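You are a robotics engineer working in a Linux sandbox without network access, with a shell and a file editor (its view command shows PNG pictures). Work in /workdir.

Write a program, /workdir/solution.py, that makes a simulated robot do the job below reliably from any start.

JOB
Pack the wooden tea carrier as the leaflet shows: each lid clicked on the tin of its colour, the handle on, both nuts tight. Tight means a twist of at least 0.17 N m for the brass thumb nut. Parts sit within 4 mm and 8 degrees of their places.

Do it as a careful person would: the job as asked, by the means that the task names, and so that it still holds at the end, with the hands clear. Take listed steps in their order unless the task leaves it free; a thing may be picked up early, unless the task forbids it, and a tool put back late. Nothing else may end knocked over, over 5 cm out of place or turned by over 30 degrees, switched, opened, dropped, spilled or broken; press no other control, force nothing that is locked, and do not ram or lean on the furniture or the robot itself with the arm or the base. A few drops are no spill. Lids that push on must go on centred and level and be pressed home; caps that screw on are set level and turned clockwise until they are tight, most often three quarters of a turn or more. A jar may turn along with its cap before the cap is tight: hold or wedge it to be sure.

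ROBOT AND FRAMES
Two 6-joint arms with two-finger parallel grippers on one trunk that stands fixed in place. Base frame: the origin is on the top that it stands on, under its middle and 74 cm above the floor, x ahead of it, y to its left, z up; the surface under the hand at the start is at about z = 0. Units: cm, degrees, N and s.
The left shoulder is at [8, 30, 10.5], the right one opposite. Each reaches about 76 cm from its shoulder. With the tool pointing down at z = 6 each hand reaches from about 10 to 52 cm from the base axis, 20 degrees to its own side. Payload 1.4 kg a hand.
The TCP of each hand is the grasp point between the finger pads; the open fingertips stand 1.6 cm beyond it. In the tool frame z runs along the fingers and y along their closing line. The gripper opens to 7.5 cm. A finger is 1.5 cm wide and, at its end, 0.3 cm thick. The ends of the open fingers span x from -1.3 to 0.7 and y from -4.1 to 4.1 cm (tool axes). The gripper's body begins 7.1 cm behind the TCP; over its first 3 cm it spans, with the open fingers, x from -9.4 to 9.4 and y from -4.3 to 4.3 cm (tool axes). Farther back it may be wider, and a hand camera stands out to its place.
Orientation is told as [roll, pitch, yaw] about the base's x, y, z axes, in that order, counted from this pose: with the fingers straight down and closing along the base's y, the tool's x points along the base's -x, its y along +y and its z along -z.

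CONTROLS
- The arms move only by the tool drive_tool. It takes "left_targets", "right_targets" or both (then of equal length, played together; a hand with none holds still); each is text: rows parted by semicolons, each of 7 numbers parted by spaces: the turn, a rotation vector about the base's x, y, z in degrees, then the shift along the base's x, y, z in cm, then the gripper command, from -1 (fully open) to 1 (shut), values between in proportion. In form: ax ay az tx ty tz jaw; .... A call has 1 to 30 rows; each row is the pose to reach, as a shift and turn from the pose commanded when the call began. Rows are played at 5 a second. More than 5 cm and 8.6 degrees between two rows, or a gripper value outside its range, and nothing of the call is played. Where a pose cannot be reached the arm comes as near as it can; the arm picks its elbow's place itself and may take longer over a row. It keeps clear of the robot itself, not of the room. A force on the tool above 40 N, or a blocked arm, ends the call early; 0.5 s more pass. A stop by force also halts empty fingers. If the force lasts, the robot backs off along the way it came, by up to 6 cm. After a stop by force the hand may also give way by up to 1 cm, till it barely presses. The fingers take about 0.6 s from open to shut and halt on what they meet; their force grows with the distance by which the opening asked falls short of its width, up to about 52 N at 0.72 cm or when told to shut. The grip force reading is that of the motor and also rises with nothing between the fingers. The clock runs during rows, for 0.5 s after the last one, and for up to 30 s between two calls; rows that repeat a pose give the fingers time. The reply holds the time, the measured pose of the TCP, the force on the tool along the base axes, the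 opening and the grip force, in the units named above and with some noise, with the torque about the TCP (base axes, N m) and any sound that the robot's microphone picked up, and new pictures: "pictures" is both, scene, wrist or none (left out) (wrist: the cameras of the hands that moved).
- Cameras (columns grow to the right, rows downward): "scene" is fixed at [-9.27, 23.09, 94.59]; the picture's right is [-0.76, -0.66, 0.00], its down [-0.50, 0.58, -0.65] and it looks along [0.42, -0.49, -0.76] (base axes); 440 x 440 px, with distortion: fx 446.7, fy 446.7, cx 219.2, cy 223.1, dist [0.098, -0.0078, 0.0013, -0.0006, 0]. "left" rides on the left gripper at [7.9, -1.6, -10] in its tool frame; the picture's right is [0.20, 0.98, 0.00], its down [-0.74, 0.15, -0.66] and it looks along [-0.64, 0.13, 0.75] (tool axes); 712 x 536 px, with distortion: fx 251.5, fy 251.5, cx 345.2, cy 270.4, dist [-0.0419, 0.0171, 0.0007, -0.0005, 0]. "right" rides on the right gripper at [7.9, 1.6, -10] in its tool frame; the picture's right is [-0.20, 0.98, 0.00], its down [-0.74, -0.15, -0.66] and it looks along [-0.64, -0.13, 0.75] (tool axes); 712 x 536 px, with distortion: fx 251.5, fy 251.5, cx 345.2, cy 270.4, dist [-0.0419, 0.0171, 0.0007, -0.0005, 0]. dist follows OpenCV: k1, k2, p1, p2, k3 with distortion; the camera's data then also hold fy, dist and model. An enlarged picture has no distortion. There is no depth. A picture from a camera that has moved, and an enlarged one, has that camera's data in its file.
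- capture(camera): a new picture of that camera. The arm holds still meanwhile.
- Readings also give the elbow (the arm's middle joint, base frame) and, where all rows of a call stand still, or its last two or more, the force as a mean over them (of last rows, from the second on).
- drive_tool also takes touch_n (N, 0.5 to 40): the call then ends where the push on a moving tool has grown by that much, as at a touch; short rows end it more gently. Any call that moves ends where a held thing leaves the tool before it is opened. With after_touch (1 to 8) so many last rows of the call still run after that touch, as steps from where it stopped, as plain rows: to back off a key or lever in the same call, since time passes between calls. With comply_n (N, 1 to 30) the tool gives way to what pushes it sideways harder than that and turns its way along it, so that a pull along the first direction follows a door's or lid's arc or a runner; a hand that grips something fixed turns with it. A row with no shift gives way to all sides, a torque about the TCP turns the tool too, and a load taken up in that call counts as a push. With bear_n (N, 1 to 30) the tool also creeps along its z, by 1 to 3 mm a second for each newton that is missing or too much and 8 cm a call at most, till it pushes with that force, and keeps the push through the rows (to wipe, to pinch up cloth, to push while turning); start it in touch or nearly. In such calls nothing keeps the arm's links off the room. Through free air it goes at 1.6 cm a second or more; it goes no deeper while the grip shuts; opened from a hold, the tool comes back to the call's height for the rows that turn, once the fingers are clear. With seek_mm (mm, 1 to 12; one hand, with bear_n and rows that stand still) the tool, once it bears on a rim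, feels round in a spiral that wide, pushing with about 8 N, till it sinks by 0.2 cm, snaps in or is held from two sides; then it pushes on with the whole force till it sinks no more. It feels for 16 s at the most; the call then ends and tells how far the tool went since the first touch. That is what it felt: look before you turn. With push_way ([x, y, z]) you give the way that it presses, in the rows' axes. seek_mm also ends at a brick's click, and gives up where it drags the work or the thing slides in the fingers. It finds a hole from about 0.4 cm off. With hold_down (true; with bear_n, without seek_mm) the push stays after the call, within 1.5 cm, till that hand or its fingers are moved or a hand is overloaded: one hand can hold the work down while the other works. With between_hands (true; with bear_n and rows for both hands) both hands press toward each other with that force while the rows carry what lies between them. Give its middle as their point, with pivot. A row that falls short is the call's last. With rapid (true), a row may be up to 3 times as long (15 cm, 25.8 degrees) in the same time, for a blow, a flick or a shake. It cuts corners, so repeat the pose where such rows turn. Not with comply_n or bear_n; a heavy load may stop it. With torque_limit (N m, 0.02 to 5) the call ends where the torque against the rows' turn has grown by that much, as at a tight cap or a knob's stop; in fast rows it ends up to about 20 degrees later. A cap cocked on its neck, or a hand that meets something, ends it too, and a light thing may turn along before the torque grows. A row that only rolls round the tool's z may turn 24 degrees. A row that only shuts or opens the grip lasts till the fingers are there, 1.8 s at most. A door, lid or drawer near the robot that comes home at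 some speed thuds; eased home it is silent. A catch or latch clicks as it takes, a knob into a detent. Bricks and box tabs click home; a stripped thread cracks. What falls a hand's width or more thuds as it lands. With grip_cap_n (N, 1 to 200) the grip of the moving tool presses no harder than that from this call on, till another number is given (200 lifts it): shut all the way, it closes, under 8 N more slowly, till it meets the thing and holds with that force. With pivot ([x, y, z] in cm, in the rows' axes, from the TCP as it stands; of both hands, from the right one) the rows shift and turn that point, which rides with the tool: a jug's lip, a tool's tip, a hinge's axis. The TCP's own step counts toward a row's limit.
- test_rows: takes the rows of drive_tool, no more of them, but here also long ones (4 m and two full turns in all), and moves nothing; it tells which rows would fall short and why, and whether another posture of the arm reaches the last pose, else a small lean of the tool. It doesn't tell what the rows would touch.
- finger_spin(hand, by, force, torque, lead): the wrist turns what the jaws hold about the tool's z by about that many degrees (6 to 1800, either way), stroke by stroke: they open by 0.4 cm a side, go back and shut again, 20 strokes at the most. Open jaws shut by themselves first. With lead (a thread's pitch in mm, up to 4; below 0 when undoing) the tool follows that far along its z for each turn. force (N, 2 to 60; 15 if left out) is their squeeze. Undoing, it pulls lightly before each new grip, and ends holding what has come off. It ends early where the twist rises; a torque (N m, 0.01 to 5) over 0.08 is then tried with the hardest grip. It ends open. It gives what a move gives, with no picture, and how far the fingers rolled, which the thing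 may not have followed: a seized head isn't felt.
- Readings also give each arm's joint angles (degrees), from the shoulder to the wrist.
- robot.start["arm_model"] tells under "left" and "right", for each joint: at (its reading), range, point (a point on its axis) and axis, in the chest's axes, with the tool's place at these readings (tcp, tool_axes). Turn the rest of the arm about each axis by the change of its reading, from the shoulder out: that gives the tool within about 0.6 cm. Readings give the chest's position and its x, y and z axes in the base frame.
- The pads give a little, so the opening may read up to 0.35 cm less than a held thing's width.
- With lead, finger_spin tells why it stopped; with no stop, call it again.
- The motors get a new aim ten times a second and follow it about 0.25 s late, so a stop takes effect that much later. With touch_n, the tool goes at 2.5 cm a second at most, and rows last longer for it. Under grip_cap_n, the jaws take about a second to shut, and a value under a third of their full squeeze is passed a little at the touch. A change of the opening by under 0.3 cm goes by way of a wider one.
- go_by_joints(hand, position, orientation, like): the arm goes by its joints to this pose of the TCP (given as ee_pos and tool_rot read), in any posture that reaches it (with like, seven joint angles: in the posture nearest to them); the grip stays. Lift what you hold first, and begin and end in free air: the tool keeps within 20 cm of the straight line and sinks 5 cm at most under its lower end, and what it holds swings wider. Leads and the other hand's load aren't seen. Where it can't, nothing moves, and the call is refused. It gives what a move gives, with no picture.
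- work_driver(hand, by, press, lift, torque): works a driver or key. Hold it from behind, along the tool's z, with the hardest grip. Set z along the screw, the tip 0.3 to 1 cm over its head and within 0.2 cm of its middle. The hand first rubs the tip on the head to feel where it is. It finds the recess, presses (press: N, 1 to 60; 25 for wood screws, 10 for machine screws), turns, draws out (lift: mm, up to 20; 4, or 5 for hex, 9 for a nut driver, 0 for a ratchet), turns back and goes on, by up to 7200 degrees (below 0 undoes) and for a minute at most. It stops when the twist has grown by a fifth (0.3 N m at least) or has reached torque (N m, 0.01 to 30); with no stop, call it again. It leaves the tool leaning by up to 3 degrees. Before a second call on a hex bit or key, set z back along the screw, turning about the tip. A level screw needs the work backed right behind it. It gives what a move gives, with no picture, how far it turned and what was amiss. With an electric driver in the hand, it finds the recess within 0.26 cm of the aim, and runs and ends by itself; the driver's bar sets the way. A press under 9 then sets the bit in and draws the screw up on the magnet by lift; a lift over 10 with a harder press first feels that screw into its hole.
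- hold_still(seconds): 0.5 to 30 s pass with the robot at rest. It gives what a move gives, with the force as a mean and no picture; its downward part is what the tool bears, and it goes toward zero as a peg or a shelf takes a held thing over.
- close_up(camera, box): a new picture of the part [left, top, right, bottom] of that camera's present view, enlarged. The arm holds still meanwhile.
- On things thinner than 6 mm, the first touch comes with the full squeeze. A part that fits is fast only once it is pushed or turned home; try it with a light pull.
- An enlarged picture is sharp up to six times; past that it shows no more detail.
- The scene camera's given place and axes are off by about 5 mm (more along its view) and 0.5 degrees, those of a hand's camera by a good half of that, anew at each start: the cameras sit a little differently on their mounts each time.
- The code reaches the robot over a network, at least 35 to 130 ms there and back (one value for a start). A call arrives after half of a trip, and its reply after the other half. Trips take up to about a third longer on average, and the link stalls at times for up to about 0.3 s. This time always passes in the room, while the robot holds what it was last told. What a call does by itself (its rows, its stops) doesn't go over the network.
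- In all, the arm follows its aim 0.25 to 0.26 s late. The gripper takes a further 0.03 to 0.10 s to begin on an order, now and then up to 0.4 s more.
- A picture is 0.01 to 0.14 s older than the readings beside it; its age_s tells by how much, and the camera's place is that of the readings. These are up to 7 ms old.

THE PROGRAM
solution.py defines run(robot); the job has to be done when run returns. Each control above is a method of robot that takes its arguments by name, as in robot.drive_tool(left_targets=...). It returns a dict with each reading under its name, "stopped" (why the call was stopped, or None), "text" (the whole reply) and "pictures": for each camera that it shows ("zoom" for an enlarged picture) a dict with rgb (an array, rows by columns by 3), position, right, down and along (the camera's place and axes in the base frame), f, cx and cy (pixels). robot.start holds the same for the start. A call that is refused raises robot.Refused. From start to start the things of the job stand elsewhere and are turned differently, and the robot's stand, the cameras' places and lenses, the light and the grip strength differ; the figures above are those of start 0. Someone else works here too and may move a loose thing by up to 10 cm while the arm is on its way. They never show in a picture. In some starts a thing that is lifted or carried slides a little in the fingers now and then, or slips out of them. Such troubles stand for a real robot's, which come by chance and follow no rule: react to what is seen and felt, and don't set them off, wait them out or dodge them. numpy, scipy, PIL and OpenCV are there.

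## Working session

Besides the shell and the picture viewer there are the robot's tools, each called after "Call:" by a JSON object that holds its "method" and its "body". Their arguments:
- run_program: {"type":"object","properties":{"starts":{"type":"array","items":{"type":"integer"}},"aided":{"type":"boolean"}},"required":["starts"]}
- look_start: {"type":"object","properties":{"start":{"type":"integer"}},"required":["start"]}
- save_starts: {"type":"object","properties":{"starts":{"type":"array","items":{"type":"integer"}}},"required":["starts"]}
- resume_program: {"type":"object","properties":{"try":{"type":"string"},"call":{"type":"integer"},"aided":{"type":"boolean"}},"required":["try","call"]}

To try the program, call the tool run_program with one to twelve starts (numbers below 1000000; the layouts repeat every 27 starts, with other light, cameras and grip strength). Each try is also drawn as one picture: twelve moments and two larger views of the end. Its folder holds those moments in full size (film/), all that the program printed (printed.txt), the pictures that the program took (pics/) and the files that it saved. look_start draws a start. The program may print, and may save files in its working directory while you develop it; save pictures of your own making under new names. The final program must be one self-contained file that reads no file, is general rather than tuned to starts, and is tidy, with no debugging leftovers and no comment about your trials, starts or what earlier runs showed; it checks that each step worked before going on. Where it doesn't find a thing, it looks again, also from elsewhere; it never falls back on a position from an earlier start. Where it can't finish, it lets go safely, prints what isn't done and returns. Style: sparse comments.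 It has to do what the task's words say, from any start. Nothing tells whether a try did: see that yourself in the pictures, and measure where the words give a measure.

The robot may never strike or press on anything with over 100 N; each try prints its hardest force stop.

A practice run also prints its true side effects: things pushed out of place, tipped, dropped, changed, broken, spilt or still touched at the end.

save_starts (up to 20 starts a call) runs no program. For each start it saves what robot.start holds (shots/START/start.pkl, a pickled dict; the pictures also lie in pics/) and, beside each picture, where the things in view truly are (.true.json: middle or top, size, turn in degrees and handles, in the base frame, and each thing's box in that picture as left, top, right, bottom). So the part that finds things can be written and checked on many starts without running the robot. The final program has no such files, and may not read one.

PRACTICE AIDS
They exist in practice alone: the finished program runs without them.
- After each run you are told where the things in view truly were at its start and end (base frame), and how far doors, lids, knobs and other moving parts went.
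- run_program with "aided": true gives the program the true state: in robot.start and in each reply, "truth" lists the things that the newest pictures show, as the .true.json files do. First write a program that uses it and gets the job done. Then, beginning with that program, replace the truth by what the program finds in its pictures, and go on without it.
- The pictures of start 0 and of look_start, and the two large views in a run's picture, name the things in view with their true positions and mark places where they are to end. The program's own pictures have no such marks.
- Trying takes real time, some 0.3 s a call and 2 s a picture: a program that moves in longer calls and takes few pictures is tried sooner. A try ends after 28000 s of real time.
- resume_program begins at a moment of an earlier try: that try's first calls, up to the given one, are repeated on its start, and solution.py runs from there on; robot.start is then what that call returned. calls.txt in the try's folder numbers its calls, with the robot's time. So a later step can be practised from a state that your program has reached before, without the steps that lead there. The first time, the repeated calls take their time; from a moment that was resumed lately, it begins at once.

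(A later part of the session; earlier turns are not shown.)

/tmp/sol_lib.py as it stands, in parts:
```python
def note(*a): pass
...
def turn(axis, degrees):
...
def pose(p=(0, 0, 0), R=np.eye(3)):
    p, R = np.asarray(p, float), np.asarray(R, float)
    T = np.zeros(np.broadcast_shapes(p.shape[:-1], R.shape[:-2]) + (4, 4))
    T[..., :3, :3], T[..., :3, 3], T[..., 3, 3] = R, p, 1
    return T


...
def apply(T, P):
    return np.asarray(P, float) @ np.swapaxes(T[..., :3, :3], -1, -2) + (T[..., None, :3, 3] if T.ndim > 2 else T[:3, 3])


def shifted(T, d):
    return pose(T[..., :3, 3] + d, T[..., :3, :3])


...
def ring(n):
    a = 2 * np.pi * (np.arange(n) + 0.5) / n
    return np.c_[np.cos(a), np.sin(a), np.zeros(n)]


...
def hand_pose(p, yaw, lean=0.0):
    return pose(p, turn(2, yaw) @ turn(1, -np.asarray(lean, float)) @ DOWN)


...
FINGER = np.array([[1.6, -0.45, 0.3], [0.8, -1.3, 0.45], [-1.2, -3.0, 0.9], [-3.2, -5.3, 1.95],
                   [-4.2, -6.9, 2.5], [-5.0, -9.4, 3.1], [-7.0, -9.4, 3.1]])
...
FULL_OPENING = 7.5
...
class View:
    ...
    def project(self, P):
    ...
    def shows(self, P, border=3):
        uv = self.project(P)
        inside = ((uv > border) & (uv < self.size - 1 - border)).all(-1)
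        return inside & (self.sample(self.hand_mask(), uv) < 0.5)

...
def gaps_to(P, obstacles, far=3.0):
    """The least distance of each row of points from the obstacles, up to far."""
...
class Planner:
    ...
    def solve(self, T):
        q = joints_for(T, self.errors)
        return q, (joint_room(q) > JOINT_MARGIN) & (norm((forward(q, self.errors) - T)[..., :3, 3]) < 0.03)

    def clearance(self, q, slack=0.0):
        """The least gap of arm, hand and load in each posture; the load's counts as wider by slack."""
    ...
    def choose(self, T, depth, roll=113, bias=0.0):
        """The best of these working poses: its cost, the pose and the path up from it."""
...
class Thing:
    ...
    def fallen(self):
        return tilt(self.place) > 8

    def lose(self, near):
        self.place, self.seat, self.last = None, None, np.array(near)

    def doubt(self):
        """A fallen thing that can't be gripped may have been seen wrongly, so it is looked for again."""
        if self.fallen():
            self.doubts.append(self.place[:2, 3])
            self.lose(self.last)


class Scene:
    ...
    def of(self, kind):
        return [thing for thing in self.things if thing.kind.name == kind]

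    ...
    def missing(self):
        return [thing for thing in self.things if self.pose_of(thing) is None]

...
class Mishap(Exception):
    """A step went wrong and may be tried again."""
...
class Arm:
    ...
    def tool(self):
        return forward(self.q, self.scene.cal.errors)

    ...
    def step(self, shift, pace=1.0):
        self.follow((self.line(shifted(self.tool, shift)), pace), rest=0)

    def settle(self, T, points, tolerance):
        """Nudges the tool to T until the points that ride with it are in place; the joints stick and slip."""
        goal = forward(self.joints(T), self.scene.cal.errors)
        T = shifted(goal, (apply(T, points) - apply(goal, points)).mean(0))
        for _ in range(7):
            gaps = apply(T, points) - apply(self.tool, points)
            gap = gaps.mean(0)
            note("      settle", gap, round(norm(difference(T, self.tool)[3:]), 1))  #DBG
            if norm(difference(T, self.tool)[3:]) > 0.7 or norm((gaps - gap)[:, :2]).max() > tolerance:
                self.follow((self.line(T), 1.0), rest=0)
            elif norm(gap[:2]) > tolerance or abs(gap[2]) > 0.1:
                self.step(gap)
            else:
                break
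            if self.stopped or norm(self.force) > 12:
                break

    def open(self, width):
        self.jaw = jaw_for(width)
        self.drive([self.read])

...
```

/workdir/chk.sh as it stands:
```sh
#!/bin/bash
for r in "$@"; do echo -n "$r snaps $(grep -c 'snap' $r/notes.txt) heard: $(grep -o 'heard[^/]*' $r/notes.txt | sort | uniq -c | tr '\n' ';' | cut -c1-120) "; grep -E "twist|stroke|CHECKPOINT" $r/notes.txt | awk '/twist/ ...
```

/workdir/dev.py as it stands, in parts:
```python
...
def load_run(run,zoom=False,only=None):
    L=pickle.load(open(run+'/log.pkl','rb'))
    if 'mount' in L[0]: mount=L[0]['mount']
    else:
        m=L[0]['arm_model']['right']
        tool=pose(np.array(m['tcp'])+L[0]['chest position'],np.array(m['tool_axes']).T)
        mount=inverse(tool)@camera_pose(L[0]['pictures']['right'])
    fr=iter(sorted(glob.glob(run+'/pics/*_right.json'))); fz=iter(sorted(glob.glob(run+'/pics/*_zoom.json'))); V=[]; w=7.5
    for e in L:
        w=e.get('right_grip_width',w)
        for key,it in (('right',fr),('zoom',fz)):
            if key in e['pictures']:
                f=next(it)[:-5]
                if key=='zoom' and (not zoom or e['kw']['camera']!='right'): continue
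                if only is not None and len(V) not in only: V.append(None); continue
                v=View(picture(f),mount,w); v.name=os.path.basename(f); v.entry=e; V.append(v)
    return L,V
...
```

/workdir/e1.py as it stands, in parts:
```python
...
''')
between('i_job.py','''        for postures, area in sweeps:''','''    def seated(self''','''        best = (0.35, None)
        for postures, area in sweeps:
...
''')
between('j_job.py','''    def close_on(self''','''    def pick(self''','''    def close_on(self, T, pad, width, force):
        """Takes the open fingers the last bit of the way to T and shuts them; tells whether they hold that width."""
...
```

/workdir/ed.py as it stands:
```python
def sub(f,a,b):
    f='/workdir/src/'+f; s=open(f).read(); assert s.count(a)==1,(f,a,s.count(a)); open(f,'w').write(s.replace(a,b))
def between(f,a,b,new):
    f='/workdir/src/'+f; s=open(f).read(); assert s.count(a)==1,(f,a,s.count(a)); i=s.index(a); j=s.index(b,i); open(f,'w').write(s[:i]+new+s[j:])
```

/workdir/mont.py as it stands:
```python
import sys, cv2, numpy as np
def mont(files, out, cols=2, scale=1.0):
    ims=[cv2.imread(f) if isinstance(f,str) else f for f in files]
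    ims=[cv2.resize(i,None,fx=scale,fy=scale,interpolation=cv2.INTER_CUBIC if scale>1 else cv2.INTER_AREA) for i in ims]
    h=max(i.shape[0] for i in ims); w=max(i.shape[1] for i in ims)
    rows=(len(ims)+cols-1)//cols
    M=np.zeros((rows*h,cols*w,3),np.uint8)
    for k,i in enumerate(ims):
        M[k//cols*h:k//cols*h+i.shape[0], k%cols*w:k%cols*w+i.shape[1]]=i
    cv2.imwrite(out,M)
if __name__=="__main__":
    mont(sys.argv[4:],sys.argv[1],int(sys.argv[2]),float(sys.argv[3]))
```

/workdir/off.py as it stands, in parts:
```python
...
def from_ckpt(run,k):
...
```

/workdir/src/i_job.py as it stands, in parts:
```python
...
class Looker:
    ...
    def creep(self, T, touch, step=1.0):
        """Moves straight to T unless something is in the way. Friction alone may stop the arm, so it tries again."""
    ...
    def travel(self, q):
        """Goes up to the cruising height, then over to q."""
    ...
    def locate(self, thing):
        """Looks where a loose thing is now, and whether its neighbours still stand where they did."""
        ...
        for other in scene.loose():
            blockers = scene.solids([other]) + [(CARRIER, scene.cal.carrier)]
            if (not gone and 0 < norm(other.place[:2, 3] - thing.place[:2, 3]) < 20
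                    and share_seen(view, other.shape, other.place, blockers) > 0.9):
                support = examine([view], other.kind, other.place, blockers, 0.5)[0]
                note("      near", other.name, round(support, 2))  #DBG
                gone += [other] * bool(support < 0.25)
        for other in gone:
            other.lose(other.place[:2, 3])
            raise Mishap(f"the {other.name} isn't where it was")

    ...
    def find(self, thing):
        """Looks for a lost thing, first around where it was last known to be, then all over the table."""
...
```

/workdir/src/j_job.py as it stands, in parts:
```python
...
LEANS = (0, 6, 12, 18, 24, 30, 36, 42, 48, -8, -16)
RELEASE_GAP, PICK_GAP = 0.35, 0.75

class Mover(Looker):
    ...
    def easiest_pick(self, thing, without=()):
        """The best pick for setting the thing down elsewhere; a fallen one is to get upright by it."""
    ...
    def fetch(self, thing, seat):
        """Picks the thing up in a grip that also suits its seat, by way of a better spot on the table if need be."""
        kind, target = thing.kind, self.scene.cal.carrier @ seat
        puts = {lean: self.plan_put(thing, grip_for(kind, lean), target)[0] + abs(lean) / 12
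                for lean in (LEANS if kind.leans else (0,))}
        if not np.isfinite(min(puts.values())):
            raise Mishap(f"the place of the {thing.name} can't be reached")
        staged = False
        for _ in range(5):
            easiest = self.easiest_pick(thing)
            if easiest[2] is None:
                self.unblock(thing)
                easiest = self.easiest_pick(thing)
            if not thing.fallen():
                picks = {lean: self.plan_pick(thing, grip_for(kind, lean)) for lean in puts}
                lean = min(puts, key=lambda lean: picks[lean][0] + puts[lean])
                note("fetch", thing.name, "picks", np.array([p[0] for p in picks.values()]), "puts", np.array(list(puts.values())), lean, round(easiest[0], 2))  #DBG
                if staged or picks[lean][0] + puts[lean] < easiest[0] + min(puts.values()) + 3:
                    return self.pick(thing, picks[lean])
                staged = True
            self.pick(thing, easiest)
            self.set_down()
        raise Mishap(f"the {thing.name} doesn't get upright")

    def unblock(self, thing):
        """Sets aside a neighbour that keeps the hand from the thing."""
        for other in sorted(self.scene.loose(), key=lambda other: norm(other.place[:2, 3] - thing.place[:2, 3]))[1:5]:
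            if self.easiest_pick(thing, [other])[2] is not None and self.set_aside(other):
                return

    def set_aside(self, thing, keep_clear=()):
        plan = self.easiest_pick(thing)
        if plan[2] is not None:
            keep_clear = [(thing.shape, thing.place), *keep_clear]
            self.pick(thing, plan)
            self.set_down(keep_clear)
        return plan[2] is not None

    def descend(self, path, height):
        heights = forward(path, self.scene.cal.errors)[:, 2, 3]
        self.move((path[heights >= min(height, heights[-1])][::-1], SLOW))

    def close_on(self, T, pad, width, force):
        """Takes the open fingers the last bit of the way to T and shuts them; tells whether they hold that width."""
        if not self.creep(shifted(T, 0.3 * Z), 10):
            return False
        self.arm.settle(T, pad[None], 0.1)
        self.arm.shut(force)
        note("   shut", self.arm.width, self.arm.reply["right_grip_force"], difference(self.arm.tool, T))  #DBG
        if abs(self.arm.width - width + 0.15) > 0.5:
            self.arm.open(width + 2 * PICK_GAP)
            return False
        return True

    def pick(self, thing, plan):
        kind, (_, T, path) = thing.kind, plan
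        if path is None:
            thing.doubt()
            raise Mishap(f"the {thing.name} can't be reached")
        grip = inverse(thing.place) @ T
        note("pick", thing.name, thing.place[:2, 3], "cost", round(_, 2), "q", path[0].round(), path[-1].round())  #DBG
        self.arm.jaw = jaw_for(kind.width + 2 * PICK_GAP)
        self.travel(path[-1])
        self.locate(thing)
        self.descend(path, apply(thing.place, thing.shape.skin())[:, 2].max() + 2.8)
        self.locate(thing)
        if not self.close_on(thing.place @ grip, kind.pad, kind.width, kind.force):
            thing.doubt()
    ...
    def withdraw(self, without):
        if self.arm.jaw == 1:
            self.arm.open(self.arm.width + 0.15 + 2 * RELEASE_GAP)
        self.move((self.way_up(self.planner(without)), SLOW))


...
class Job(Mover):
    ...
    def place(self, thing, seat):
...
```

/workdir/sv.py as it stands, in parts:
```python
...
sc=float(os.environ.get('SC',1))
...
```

```bash
cd /workdir; ./chk.sh runs/031*; f=runs/031_start133/notes.txt; n=$(grep -n "MISHAP the nut slipped" $f | head -1 | cut -d: -f1); sed -n "$((n-14)),\$p" $f | grep -vE "settle|end #|near|cross gap|righting|peak" | cut -c1-170 | head -130
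```

```text
runs/031_start111 snaps 4 heard:       4 heard: snap;      1 heard: thud ; nut 5.9 turns 0.38 Nm; nut 5.9 turns 0.42 Nm; 
runs/031_start114 snaps 4 heard:       4 heard: snap; nut 5.89 turns 0.39 Nm; nut 5.91 turns 0.48 Nm; 
runs/031_start120 snaps 4 heard:       4 heard: snap;      1 heard: thud ; nut 5.92 turns 0.42 Nm; nut 5.9 turns 0.38 Nm; 
runs/031_start121 snaps 4 heard:       4 heard: snap; nut 5.9 turns 0.45 Nm; nut 5.89 turns 0.46 Nm; 
runs/031_start127 snaps 4 heard:       4 heard: snap; nut 5.92 turns 0.42 Nm; nut 5.91 turns 0.37 Nm; 
runs/031_start133 snaps 4 heard:       4 heard: snap;      1 heard: thud ; nut 5.94 turns 0.37 Nm; 
CHECKPOINT 18 call 600 done 16
fetch nut picks [0.12] puts [0.52] 0 0.12
pick nut [ 24.42 -10.64] cost 0.12 q [ 44.  13. 115.  55.  89.  18.] [44.  7. 87. 86. 89. 18.]
   locate #133 nut 0.77 [-0.    0.03  0.    0.    0.    0.  ] vote 0.28
   locate #134 nut 0.79 [0.01 0.03 0.   0.   0.   0.  ] vote 0.29
   shut 2.37 52.7 [-0.03  0.04 -0.07 -0.14  0.1   0.13]
put nut cost 0.53 q [ 16.  -8. 108.  83.  90.   0.] [ 16.  -9. 103.  87.  90.   0.]
   >> call 608 drive_tool t 1048.5 [23.76, -11.2, 16.91] [2.6, 2.6, 2.2] | heard: thud / stopped in row 15 (right hand): the held thing left the tool; the commanded pose 
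MISHAP the nut slipped out
CHECKPOINT 19 call 610 done 16
   joint 0.65 0.73 [ 22.42 -17.39   1.21] 88 vote 0.41
   cand nut [ 22.43 -17.41   1.23] 90 124 0.74 yellow
   joint 0.51 0.7 [ 30.48 -25.78   4.22] 128 vote 0.0
   cand nut [ 30.47 -25.84   4.22] 128 177 0.73 yellow
   joint 0.59 0.68 [ 21.75 -16.43   1.34] 98 vote -0.16
   cand nut [ 21.73 -16.39   1.23] 90 -54 0.67 yellow
   joint 0.42 0.6 [ 29.52 -25.74   3.36] 53 vote 0.0
   cand nut [ 29.51 -25.8    3.36] 53 -3 0.59 None
   joint 0.48 0.57 [ 22.22 -17.22   1.69] 151 vote -0.16
   cand nut [ 22.26 -17.21   1.69] 151 104 0.65 yellow
   joint 0.51 0.51 [ 22.04 -16.78   1.51] 167 vote 0.17
   cand nut [ 22.11 -16.85   1.31] 180 -54 0.67 yellow
   joint 0.42 0.5 [ 22.03 -16.69   0.69] 29 vote 0.05
   cand nut [ 22.05 -16.69   0.69] 29 -70 0.56 yellow
MISHAP the nut can't be reached
CHECKPOINT 20 call 617 done 16
   joint 0.53 0.73 [ 30.59 -25.89   4.1 ] 128 vote 0.0
   cand nut [ 30.59 -25.89   4.1 ] 128 178 0.74 yellow
   joint 0.54 0.71 [ 22.45 -17.4    1.21] 88 vote 0.48
   cand nut [ 22.45 -17.4    1.23] 90 125 0.74 yellow
   joint 0.49 0.67 [ 21.78 -16.45   1.3 ] 95 vote -0.16
   cand nut [ 21.78 -16.46   1.23] 90 -53 0.67 yellow
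   joint 0.41 0.6 [ 29.65 -25.78   3.21] 53 vote 0.0
   cand nut [ 29.65 -25.8    3.21] 53 -3 0.58 None
   joint 0.39 0.53 [ 21.99 -16.75   1.71] 154 vote 0.2
   cand nut [ 22.01 -16.74   1.71] 154 -48 0.69 yellow
   joint 0.43 0.51 [ 22.11 -16.84   1.48] 174 vote 0.25
   cand nut [ 22.09 -16.84   1.31] 180 -71 0.7 yellow
   joint 0.32 0.5 [ 21.92 -17.19   1.52] 142 vote 0.1
   cand nut [ 21.91 -17.22   1.52] 142 37 0.59 yellow
   joint 0.54 0.7 [41.39 -2.64  1.75] 132 vote 0.0
   cand nut [41.42 -2.62  1.75] 132 -177 0.7 yellow
   joint 0.53 0.7 [ 22.46 -17.4    1.19] 88 vote 0.23
   cand nut [ 22.46 -17.42   1.23] 90 124 0.73 yellow
   joint 0.47 0.64 [ 21.7  -16.35   1.44] 92 vote -0.19
   cand nut [ 21.76 -16.39   1.23] 90 -55 0.65 yellow
   joint 0.32 0.51 [ 22.46 -17.26   0.94] 170 vote 0.15
   cand nut [ 22.25 -17.37   1.31] 180 -177 0.51 yellow
   joint 0.28 0.49 [ 22.04 -17.46   0.82] 124 vote 0.04
   cand nut [ 22.07 -17.46   0.82] 124 31 0.51 yellow
   joint 0.33 0.47 [ 18.66 -26.71   9.46] 65 vote 0.11
   cand nut [ 18.66 -26.72   9.46] 65 59 0.43 yellow
   joint 0.38 0.55 [-14.14 -58.4    1.5 ] 63 vote 0.0
   cand nut [-14.09 -58.4    1.5 ] 63 -91 0.5 yellow
   joint 0.4 0.53 [-12.75 -58.76   0.76] 65 vote 0.0
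   cand nut [-12.7  -58.75   0.76] 65 -90 0.51 yellow
   joint 0.51 0.56 [41.43 -3.02 -0.19] 51 vote 0.0
   cand nut [41.41 -3.13 -0.19] 51 1 0.69 yellow
   joint 0.41 0.51 [46.17 -4.06  1.  ] 132 vote 0.0
   cand nut [46.14 -4.05  1.  ] 132 -87 0.55 yellow
   joint 0.44 0.51 [42.5  -3.28  0.47] 130 vote 0.0
   cand nut [42.54 -3.29  0.47] 130 -177 0.59 yellow
   joint 0.47 0.5 [43.44 -5.28  0.21] 53 vote 0.0
   cand nut [43.38 -5.09  0.21] 53 93 0.73 yellow
   joint 0.45 0.46 [44.89 -5.43  0.48] 53 vote 0.0
   cand nut [44.83 -5.18  0.48] 53 92 0.71 yellow
   joint 0.48 0.55 [ 24.82 -39.48  12.38] 63 vote 0.0
   cand nut [ 24.84 -39.45  12.38] 63 178 0.65 yellow
   joint 0.43 0.54 [ 60.37 -56.62   0.59] 60 vote 0.0
   cand nut [ 60.38 -56.65   0.59] 60 -1 0.56 None
   joint 0.44 0.53 [ 22.14 -17.07   1.58] 177 vote 0.29
   cand nut [ 22.05 -16.96   1.31] 180 120 0.7 yellow
   joint 0.46 0.51 [ 23.76 -39.5   13.08] 119 vote 0.0
   cand nut [ 23.75 -39.48  13.08] 119 -2 0.63 yellow
   joint 0.34 0.5 [ 38.79 -55.08   2.83] 138 vote -0.06
   cand nut [ 38.82 -55.09   2.83] 138 -10 0.45 yellow
pick nut [41.42 -2.62] cost 1.94 q [ 47.  18. 117.   9. 121.  37.] [ 47.  10.  93.  41. 121.  37.]
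   locate #165 nut 0.91 [-0.04  0.02  0.   -0.    0.    0.29] vote 0.0
   locate #166 nut 0.23 [ 0.04 -0.04  0.   -0.   -0.   -0.5 ] vote 0.01
   locate #167 nut 0.25 [ 0.03 -0.09  0.   -0.    0.    0.4 ] vote 0.01
MISHAP the nut isn't where it was
CHECKPOINT 21 call 679 done 16
   joint 0.46 0.59 [ 24.44 -18.15   2.22] 134 vote 0.0
   cand nut [ 24.46 -18.14   2.22] 134 87 0.64 yellow
   joint 0.36 0.52 [ 25.47 -18.1    2.89] 138 vote -0.01
   cand nut [ 25.5  -18.09   2.89] 138 86 0.48 yellow
   joint 0.38 0.48 [ 24.27 -17.21   1.28] 45 vote 0.0
   cand nut [ 24.42 -17.21   1.28] 45 -93 0.55 yellow
   joint 0.43 0.45 [42.6  -4.12  0.91] 137 vote -0.07
   cand nut [42.59 -4.13  0.91] 137 -86 0.6 yellow
   joint 0.38 0.54 [-14.43 -58.67   1.11] 62 vote 0.0
   cand nut [-14.33 -58.66   1.11] 62 -90 0.51 yellow
   joint 0.49 0.68 [40.89 -2.08  0.28] 42 vote 0.0
   cand nut [40.91 -2.09  0.28] 42 3 0.63 None
   joint 0.34 0.55 [45.56 -5.97  0.95] 54 vote 0.0
   cand nut [45.56 -5.79  0.95] 54 91 0.43 yellow
   joint 0.67 0.74 [ 18.9  -49.85   1.35] 88 vote 0.0
   cand nut [ 18.85 -49.83   1.23] 90 87 0.95 yellow
   joint 0.49 0.62 [ 60.07 -43.88   0.98] 63 vote 0.0
   cand nut [ 60.07 -43.85   0.98] 63 -15 0.62 None
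   joint 0.14 0.6 [ 19.17 -48.62   1.41] 88 vote 0.0
   cand nut [ 19.17 -48.61   1.23] 90 -91 0.0 None
   joint 0.38 0.55 [ 32.91 -32.     0.85] 76 vote 0.0
   cand nut [ 33.06 -32.2    1.23] 90 178 0.38 None
   joint 0.48 0.54 [ 24.71 -40.41  12.12] 63 vote 0.0
   cand nut [ 24.72 -40.41  12.12] 63 177 0.66 yellow
   joint 0.48 0.54 [ 23.76 -40.19  13.08] 118 vote 0.0
   cand nut [ 23.74 -40.25  13.08] 118 -3 0.65 yellow
   joint 0.47 0.48 [ 22.25 -17.07   1.62] 177 vote -0.09
   cand nut [ 22.03 -16.87   1.31] 180 156 0.79 red
pick nut [ 23.74 -40.25] cost 5.93 q [-25.  -4. 105.  82.  90. -17.] [-24.  -5. 100.  86.  90. -17.]
   locate #195 nut 0.3 [ 0.29  0.12  0.    0.    0.   -0.35] vote -0.01
   locate #195 nut 0.26 [ 0.44  0.19  0.    0.   -0.   -0.44] vote -0.01
   locate #195 nut 0.27 [ 0.46  0.2   0.    0.   -0.   -0.56] vote -0.01
   locate #196 nut 0.22 [-0.09  0.08  0.   -0.    0.    0.84] vote -0.0
MISHAP the nut isn't where it was
CHECKPOINT 22 call 739 done 16
   joint 0.42 0.7 [ 37.77 -28.83   0.75] 139 vote 0.0
   cand nut [ 37.77 -28.81   0.75] 139 -178 0.67 yellow
   joint 0.41 0.66 [ 36.93 -28.92  -0.25] 44 vote 0.0
   cand nut [ 36.93 -28.92  -0.25] 44 4 0.66 None
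   joint 0.35 0.64 [ 37.01 -27.4    1.29] 141 vote 0.0
   cand nut [ 37.   -27.37   1.29] 141 -171 0.55 yellow
   joint 0.09 0.58 [ 35.45 -28.08   1.01] 40 vote 0.0
   cand nut [ 35.45 -28.08   1.01] 40 6 0.0 None
   joint 0.08 0.56 [ 27.01 -23.4    9.28] 29 vote 0.0
   cand nut [ 27.01 -23.4    9.28] 29 30 0.0 None
   joint 0.08 0.56 [ 36.19 -27.48   0.31] 40 vote 0.0
   cand nut [ 36.19 -27.48   0.31] 40 7 0.0 None
   joint 0.3 0.49 [ 36.27 -27.97   2.04] 139 vote 0.0
```

```bash
cd /workdir && for s in 111 120 133; do f=runs/031_start$s/notes.txt; echo == $s; grep -E "^pick|^put|shut|left the tool|MISHAP|^set down|  grip #" $f | grep -B5 "slipped out" | cut -c1-150 | grep -v "^--" ; done
```

```text
== 111
pick red tin [ 56.41 -58.2 ] cost 0.0 q [-29.  43.  70.  27.  92.   3.] [-29.  47.  36.  57.  92.   3.]
   shut 4.57 34.7 [ 0.12 -0.09  0.02 -0.01 -0.3  -0.  ]
set down 0 [0. 0. 0.] 200 0.18
put red tin cost 0.13 q [  3.  16. 108.  35. 128.  57.] [  3.  13.  85.  62. 128.  57.]
   >> call 248 drive_tool t 428.7 [55.5, -57.84, 14.34] [7.1, -4.6, 2.6] | stopped in row 10 (right hand): the held thing left the tool; the commanded
MISHAP the red tin slipped out
   grip #89 0.69 77 [-0.07 -0.01  0.05  0.08  1.26 -0.  ]
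pick red tin [ 45.19 -24.02] cost 0.28 q [ 9. 33. 78. 65. 91. -2.] [ 9. 30. 56. 86. 91. -2.]
   shut 4.58 34.0 [-0.01 -0.07 -0.05  0.17  0.    0.  ]
put red tin cost 1.42 q [ -13.  -16.  134.   67.   86. -101.] [ -13.  -24.  114.   87.   86. -100.]
   >> call 348 drive_tool t 710.3 [44.04, -24.65, 13.81] [-1.4, 0.3, -0.6] | stopped in row 9 (right hand): the held thing left the tool; the commande
MISHAP the red tin slipped out
   grip #102 0.82 50 [ 0.09 -0.   -0.06  0.04  0.32  0.  ]
pick green tin [ 30.98 -58.02] cost 0.51 q [-52.  32.  81.  70.  92.  40.] [-52.  25.  64.  86.  92.  40.]
   shut 4.58 35.2 [ 0.05  0.04 -0.08  0.24  0.11 -0.12]
put green tin cost 0.56 q [-43.  -2. 123.  62.  92.  49.] [-43.  -6. 100.  86.  92.  49.]
   >> call 390 drive_tool t 813.9 [28.49, -52.22, 17.32] [-2.8, 2.8, -2.4] | heard: thud / stopped in row 15 (right hand): the held thing left the too
MISHAP the green tin slipped out
pick green tin [ 32.41 -55.12] cost 0.44 q [-43.  32.  81.  70.  92.   2.] [-43.  25.  64.  86.  92.   2.]
   shut 4.57 34.9 [ 0.05 -0.08 -0.12  0.15  0.05 -0.19]
put green tin cost 0.92 q [-42.  -1. 122.  62.  92.  43.] [-42.  -4.  99.  87.  92.  43.]
   >> call 407 drive_tool t 864.3 [31.29, -54.64, 16.47] [-2.4, 3.9, -2.3] | stopped in row 12 (right hand): the held thing left the tool; the command
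MISHAP the green tin slipped out
== 120
   grip #82 0.86 52 [ 0.06  0.01 -0.03  0.02  0.67  0.  ]
pick green tin [ 33.65 -61.17] cost 0.62 q [-44.  41.  65.  73.  92. -47.] [-43.  28.  59.  87.  92. -47.]
   shut 4.58 35.8 [ 0.01 -0.17  0.07 -0.02 -0.03 -0.06]
put green tin cost 0.87 q [-27. -25. 139.  66.  91.  52.] [-27. -31. 117.  87.  91.  52.]
   >> call 357 drive_tool t 695.8 [28.69, -51.33, 19.17] [0.7, -0.1, 2.4] | heard: thud / stopped in row 16 (right hand): the held thing left the tool
MISHAP the green tin slipped out
   grip #94 0.95 58 [ 0.1   0.01 -0.05 -0.09  0.56 -0.  ]
pick blue tin [  5.34 -45.45] cost 0.16 q [-95. -22. 138.  58.  95.  21.] [-94. -22. 111.  85.  95.  22.]
   shut 4.58 36.4 [ 0.09  0.03 -0.01  0.11  0.17  0.28]
put blue tin cost 1.62 q [ 18. -11. 129.  61.  84. -83.] [ 18. -12. 105.  86.  84. -83.]
   >> call 433 drive_tool t 798.0 [5.21, -45.49, 13.66] [0.7, -0.5, -0.6] | stopped in row 9 (right hand): the held thing left the tool; the commanded
MISHAP the blue tin slipped out
   grip #105 0.8 50 [-0.05 -0.01  0.02 -0.07 -0.42  0.  ]
pick yellow tin [ 15.53 -52.42] cost 0.0 q [-67.   6. 116.  58.  92.  -2.] [-66.   4.  91.  85.  92.  -2.]
   shut 4.58 36.1 [ 0.01 -0.01 -0.02 -0.07  0.07  0.01]
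put yellow tin cost 0.36 q [-10.  -2. 122.  60.  91.  24.] [-10.  -3.  98.  85.  91.  24.]
   >> call 497 drive_tool t 897.5 [15.21, -52.53, 14.75] [0.0, 0.4, -1.1] | stopped in row 10 (right hand): the held thing left the tool; the commande
MISHAP the yellow tin slipped out
== 133
   grip #66 0.9 60 [ 0.06 -0.03 -0.03  0.36  0.22 -0.  ]
pick red tin [ 46.61 -62.83] cost 0.39 q [-39.  46.  58.  55.  90.   2.] [-39.  44.  36.  71.  90.   2.]
   shut 4.51 35.1 [ 0.03  0.02  0.15 -0.27 -0.23 -0.12]
put red tin cost 2.61 q [-33. -37. 145.  52.  99.  24.] [-33. -34. 119.  75.  99.  24.]
   >> call 296 drive_tool t 532.8 [45.75, -61.71, 16.07] [3.1, -3.1, 1.3] | stopped in row 12 (right hand): the held thing left the tool; the commande
MISHAP the red tin slipped out
   grip #131 0.95 40 [-0.    0.   -0.02 -0.   -0.27 -0.07]
pick nut [ 24.42 -10.64] cost 0.12 q [ 44.  13. 115.  55.  89.  18.] [44.  7. 87. 86. 89. 18.]
   shut 2.37 52.7 [-0.03  0.04 -0.07 -0.14  0.1   0.13]
put nut cost 0.53 q [ 16.  -8. 108.  83.  90.   0.] [ 16.  -9. 103.  87.  90.   0.]
   >> call 608 drive_tool t 1048.5 [23.76, -11.2, 16.91] [2.6, 2.6, 2.2] | heard: thud / stopped in row 15 (right hand): the held thing left the tool;
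MISHAP the nut slipped out
```

```bash
cd /workdir && cat sv.py; cat > t45.py <<'EOF'
from off import *
run='runs/031_start133'
job=from_ckpt(run,20); sc=job.scene
n=[135,136,137]
L,V=load_run(run,only=set(n)); V=[v.place(sc.cal.errors) for v in V if v]
ims=[]
for v in V:
    im=cv2.resize(v.rgb[...,::-1],None,fx=4,fy=4,interpolation=cv2.INTER_CUBIC); u=(v.project(np.array([[22.3,-17,1.]]))[0]*4).astype(int)
    im=cv2.copyMakeBorder(im,250,250,250,250,0); ims.append(im[u[1]:u[1]+500,u[0]:u[0]+500])
mont(ims,'v/a.png',3,1)
print(sc.cal.state[-3:])
EOF
python3 t45.py
```

```text
from dev import *
run=sys.argv[1]; L,V=load_run(run)
sc=float(os.environ.get('SC',1))
mont([canvas(V[int(i)],sc) for i in sys.argv[2:]],'v/a.png',int(os.environ.get('N',2)),1)Traceback (most recent call last):
  File "/workdir/t45.py", line 10, in <module>
    mont(ims,'v/a.png',3,1)
    ~~~~^^^^^^^^^^^^^^^^^^^
  File "/workdir/mont.py", line 4, in mont
    ims=[cv2.resize(i,None,fx=scale,fy=scale,interpolation=cv2.INTER_CUBIC if scale>1 else cv2.INTER_AREA) for i in ims]
         ~~~~~~~~~~^^^^^^^^^^^^^^^^^^^^^^^^^^^^^^^^^^^^^^^^^^^^^^^^^^^^^^^^^^^^^^^^^^^^^^^^^^^^^^^^^^^^^^^
cv2.error: OpenCV(4.12.0) /io/opencv/modules/imgproc/src/resize.cpp:4208: error: (-215:Assertion failed) !ssize.empty() in function 'resize'
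```

View /workdir/v/a.png

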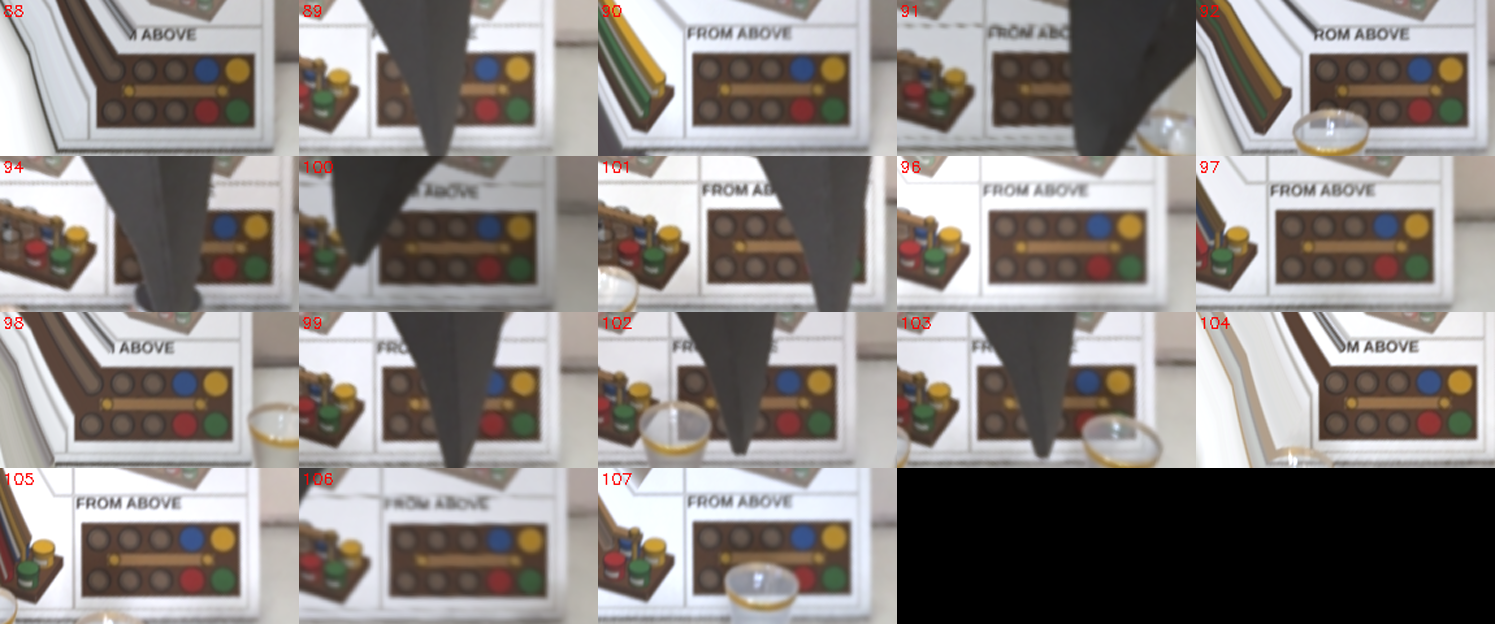

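```bash
cd /workdir && cat > t45.py <<'EOF'
from off import *
run='runs/031_start133'
job=from_ckpt(run,20); sc=job.scene
n=range(135,142)
L,V=load_run(run,only=set(n)); V=[v.place(sc.cal.errors) for v in V if v]
ims=[]
for v in V:
    P=np.array([[22.3,-17,1.]])
    if not v.shows(P)[0]: continue
    im=cv2.resize(v.rgb[...,::-1],None,fx=4,fy=4,interpolation=cv2.INTER_CUBIC); u=(v.project(P)[0]*4).astype(int)
    im=cv2.copyMakeBorder(im,225,225,225,225,0); ims.append(im[u[1]:u[1]+450,u[0]:u[0]+450])
mont(ims[:3],'v/a.png',3,1)
print(sc.cal.state[-3:],len(ims))
EOF
python3 t45.py
```

```text
[ 23.857 -34.167 267.038] 1
```

View /workdir/v/a.png

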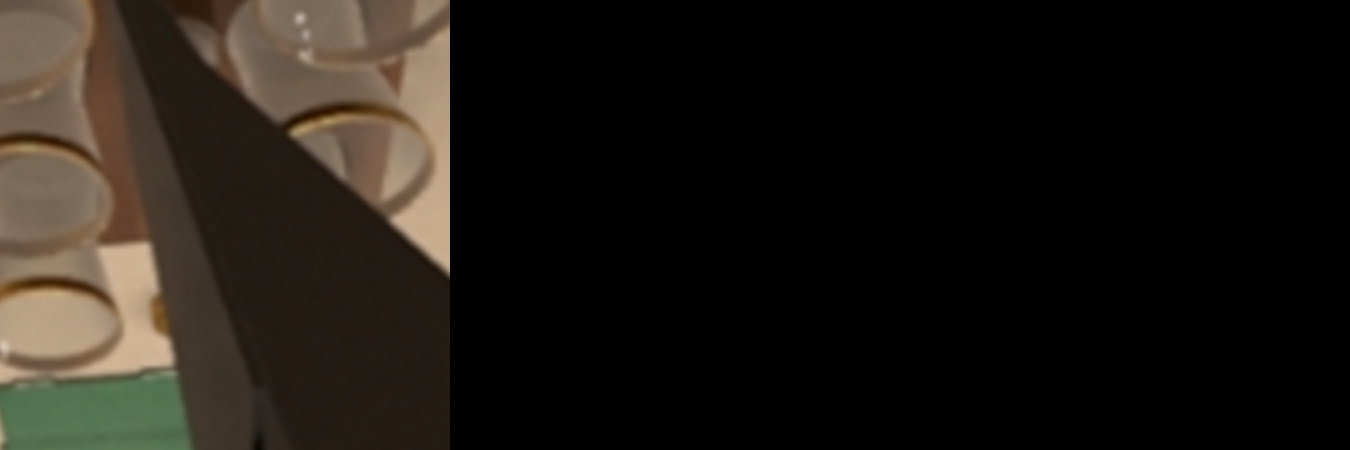

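```bash
cd /workdir && sed -i "s#sorted(glob.glob(run+'/pics/\*_right.json'))#sorted(glob.glob(run+'/pics/*_right.json'),key=lambda f:int(os.path.basename(f).split('_')[0]))#" dev.py && python3 t45.py
```

```text
[ 23.857 -34.167 267.038] 7
```

View /workdir/v/a.png

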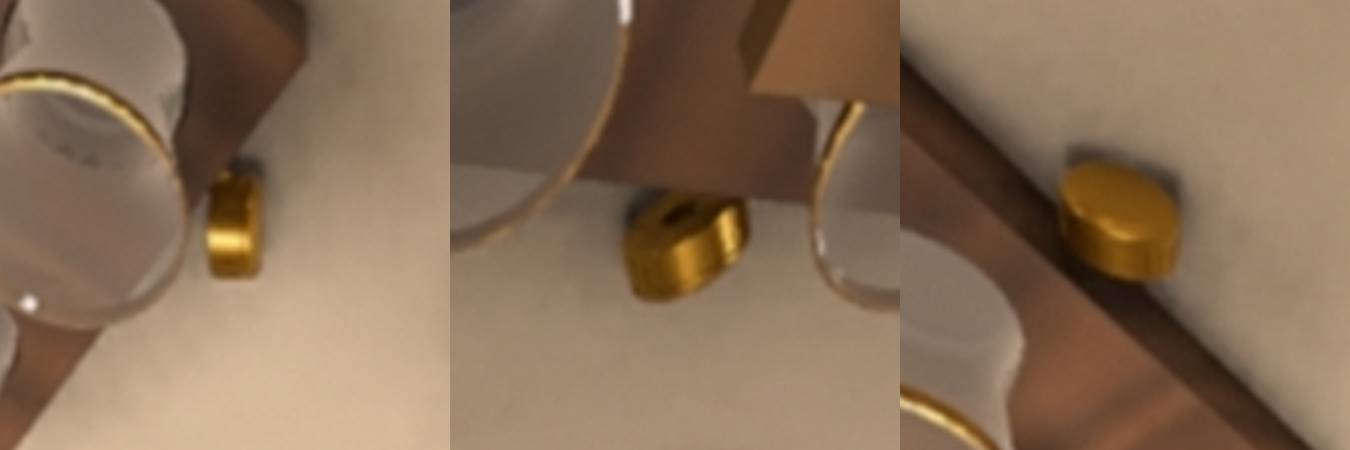

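```bash
cd /workdir && cat > e2.py <<'EOF'
from ed import *
sub('j_job.py','''        for _ in range(5):
            easiest = self.easiest_pick(thing)
            if easiest[2] is None:
                self.unblock(thing)
                easiest = self.easiest_pick(thing)
''','''        for _ in range(7):
            easiest = self.easiest_pick(thing)
            if easiest[2] is None and (self.unblock(thing) or self.shove(thing)):
                continue
''')
sub('j_job.py','''            if self.easiest_pick(thing, [other])[2] is not None and self.set_aside(other):
                return
''','''            if self.easiest_pick(thing, [other])[2] is not None and self.set_aside(other):
                return True
        return False

    def plan_shove(self, thing):
        """Where the shut fingertips go down to push the thing toward more room, the path up from there and the push."""
        skin, ways, planner = apply(thing.place, thing.shape.skin()), ring(24), self.planner([thing], SHUT)
        foot = np.r_[skin.mean(0)[:2], skin[:, 2].min() + 0.45]
        tips = foot + ways * (((skin - foot) @ ways.T).min(0)[:, None] - 1.2)
        room = np.array([gaps_to(skin + step * ways[:, None], planner.obstacles) for step in range(6)])
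        cost = 6 - room[-1] - gaps_to(skin + 5 * ways[:, None], planner.clutter)
        way, yaw, lean = (a.ravel() for a in np.meshgrid(range(len(ways)), range(0, 360, 15), (0, 15, 30)))
        T, pushes = hand_pose(tips[way], yaw, lean) @ pose(-FINGER[0, 0] * Z), 6 * ways[way]
        ok = (room.min(0) > min(room[0, 0], 1) - 0.1)[way]
        for share in (0.3, 0.6, 1):
            if ok.any():
                q, reached = planner.solve(shifted(T[ok], share * pushes[ok]))
                ok[ok] = reached & (planner.clearance(q) > 0.3)
        _, start, path = self.planner(width=SHUT).choose(T[ok], 1.5, bias=cost[way[ok]])
        note("shove", thing.name, ok.sum(), _, path if path is None else path[0].round())  #DBG
        return start, path, None if path is None else pushes[(T == start).all((1, 2)).argmax()]

    def shove(self, thing):
        """Pushes a thing that no grip reaches out into the open, and finds it again."""
        (start, path, push), before = self.plan_shove(thing), thing.place
        if path is None:
            return False
        self.travel(path[-1])
        self.locate(thing)
        self.arm.open(SHUT)
        self.descend(path, start[2, 3] + 3)
        start = shifted(start, (thing.place - before)[:3, 3])
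        if self.creep(start, 8):
            self.creep(shifted(start, push), 10, 0.5)
            self.arm.step(-push / 6)
        thing.lose(self.arm.tool[:2, 3])
        self.withdraw([])
        self.arm.open(FULL_OPENING)
        if not self.find(thing):
            raise Mishap(f"the {thing.name} wasn't found")
        return True
''')
sub('j_job.py','RELEASE_GAP, PICK_GAP = 0.35, 0.75','RELEASE_GAP, PICK_GAP, SHUT = 0.35, 0.75, 0.1')
sub('i_job.py','''            other.lose(other.place[:2, 3])
''','''            other.doubt() if other.fallen() else other.lose(other.place[:2, 3])
''')
EOF
python3 e2.py; grep -n "doubt" src/*.py; cat > t46.py <<'EOF'
from off import *
import sol_lib
sol_lib.note=lambda *a: print(*a) if a[0].startswith('shove') else None
run='runs/031_start133'
job=from_ckpt(run,19); sc=job.scene
th=sc.missing()[0]
th.place=pose([22.43,-17.41,1.23],turn(2,124)@turn(1,90))
t=time.time(); print(job.easiest_pick(th)[0],time.time()-t)
t=time.time(); s,p,push=job.plan_shove(th); print(time.time()-t, s, push)
print([ (n.place[:3,3] if n.place is not None else n.seat) for n in sc.of('nut')])
EOF
python3 t46.py
```

```text
src/g_scene.py:9:        self.place, self.seat, self.last, self.done, self.mishaps, self.doubts = None, None, None, False, 0, []
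src/g_scene.py:17:    def doubt(self):
src/g_scene.py:20:            self.doubts.append(self.place[:2, 3])
src/g_scene.py:120:            doubts = (rest is fit.pose) / 2 + sum(norm(spot - T[:2, 3]) < shape.reach for spot in thing.doubts)
src/g_scene.py:121:            merit = (support + fit.support * fit.expected / (fit.expected + 60)) / 2 - 0.1 * doubts
src/i_job.py:167:            other.doubt() if other.fallen() else other.lose(other.place[:2, 3])
src/j_job.py:132:            thing.doubt()
src/j_job.py:142:            thing.doubt()
inf 1.3317558765411377
shove nut 11 7.420135706592979 [ 41.   3. 126.  54.  89. -31.]
1.6205737590789795 [[ -0.259  -0.966   0.     24.58 ]
 [ -0.966   0.259   0.    -17.243]
 [  0.      0.     -1.      2.065]
 [  0.      0.      0.      1.   ]] [-5.949  0.783  0.   ]
[array([ 39.108, -55.493,   0.   ]), array([ 22.43, -17.41,   1.23])]
```

```bash
cd /workdir && ls && wc -l src/*.py && cat build.py && ls runs | tail -20
```

```text
base0.py
build.py
carfit.pkl
chk.sh
crop.py
dev.py
devtail.py
e1.py
e2.py
ed.py
exp1.py
exp2.py
exp3.py
exp4.py
exp5.py
exp6.py
exp7.py
exp8.py
fall.py
ins.py
ins2.py
kin.py
kin2.py
lay.py
lg.py
mont.py
nt.sh
off.py
pics
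prof.py
runs
shots
solution.py
src
src_old
src_v1
src_v2
st.py
start0
sv.py
t1.py
t10.py
t11.py
t12.py
t13.py
t14.py
t15.py
t16.py
t17.py
t18.py
t19.py
t2.py
t20.py
t21.py
t22.py
t23.py
t24.py
t25.py
t26.py
t27.py
t28.py
t29.py
t3.py
t30.py
t31.py
t32.py
t33.py
t34.py
t35.py
t36.py
t37.py
t38.py
t39.py
t4.py
t40.py
t41.py
t42.py
t43.py
t44.py
t45.py
t46.py
t5.py
t6.py
t7.py
t8.py
t9.py
v
vis0.py
   223 src/a_kin.py
   203 src/b_view.py
   148 src/c_shapes.py
   132 src/d_cal.py
   282 src/e_find.py
   181 src/f_plan.py
   130 src/g_scene.py
   121 src/h_arm.py
   220 src/i_job.py
   470 src/j_job.py
  2110 total
import glob, sys, pickle, zlib, base64
src = "".join(open(f).read() for f in sorted(glob.glob("/workdir/src/*.py")))
args = sys.argv[1:]
if args[:1] == ["final"]:
    src = "".join(l for l in src.splitlines(True) if "#DBG" not in l)
else:
    if args[:1] == ["resume"]:
        c = pickle.load(open(args[1] + "/ckpt.pkl", "rb"))[int(args[2])]; args = args[3:]
        print("resume at call", c["call"], "done", c["done"])
        src += "\n\nimport zlib, base64, pickle\nSAVED = pickle.loads(zlib.decompress(base64.b64decode(%r)))\n" % base64.b64encode(zlib.compress(pickle.dumps(c)))
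        src += "\n\ndef run(robot):\n    job = restore(robot, SAVED)\n    job.pack()\n    job.retire()\n"
    for f in args:
        src += "\n\n" + open(f).read()
    src += open("/workdir/devtail.py").read()
compile(src, "solution.py", "exec")
open("/workdir/solution.py", "w").write(src)

import ast, builtins, dis, types, collections
code = compile(src, "solution.py", "exec"); ns = {"__name__": "x"}; exec(code, ns); used = collections.Counter()
def walk(c):
    for i in dis.get_instructions(c):
        if i.opname in ("LOAD_GLOBAL", "LOAD_NAME"): used[i.argval] += 1
        if i.opname == "LOAD_GLOBAL" and i.argval not in ns and not hasattr(builtins, i.argval): print("UNDEFINED", i.argval, c.co_name)
    for k in c.co_consts:
        if isinstance(k, types.CodeType): walk(k)
walk(code)
tree = ast.parse(src); known = {n.name for n in ast.walk(tree) if isinstance(n, ast.FunctionDef)}
known |= {n.attr for n in ast.walk(tree) if isinstance(n, ast.Attribute) and isinstance(n.ctx, ast.Store)}
known |= {n.id for n in ast.walk(tree) if isinstance(n, ast.Name) and isinstance(n.ctx, ast.Store)}
for n in ast.walk(tree):
    if isinstance(n, ast.Attribute) and n.attr not in known:
        base = n.value.id if isinstance(n.value, ast.Name) else n.value.attr if isinstance(n.value, ast.Attribute) else ""
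        if base in ("self", "arm", "scene", "kind", "thing", "cal", "view", "planner", "job", "held"): print("UNKNOWN", base, n.attr, n.lineno)
if args[:1] == ["final"]:
    attrs = {n.attr for n in ast.walk(tree) if isinstance(n, ast.Attribute) and isinstance(n.ctx, ast.Load)}
    print("unused:", [k for k in ns if not used[k] and not k.startswith("__") and k != "run"],
          [n.name for c in tree.body if isinstance(c, ast.ClassDef) for n in c.body if isinstance(n, ast.FunctionDef) and n.name not in attrs and n.name[0] != "_"])
028_start98
028_start99
029_start102
029_start103
029_start104
029_start105
029_start106
029_start107
030_start100
030_start12
030_start33
030_start58
030_start66
030_start96
031_start111
031_start114
031_start120
031_start121
031_start127
031_start133
```

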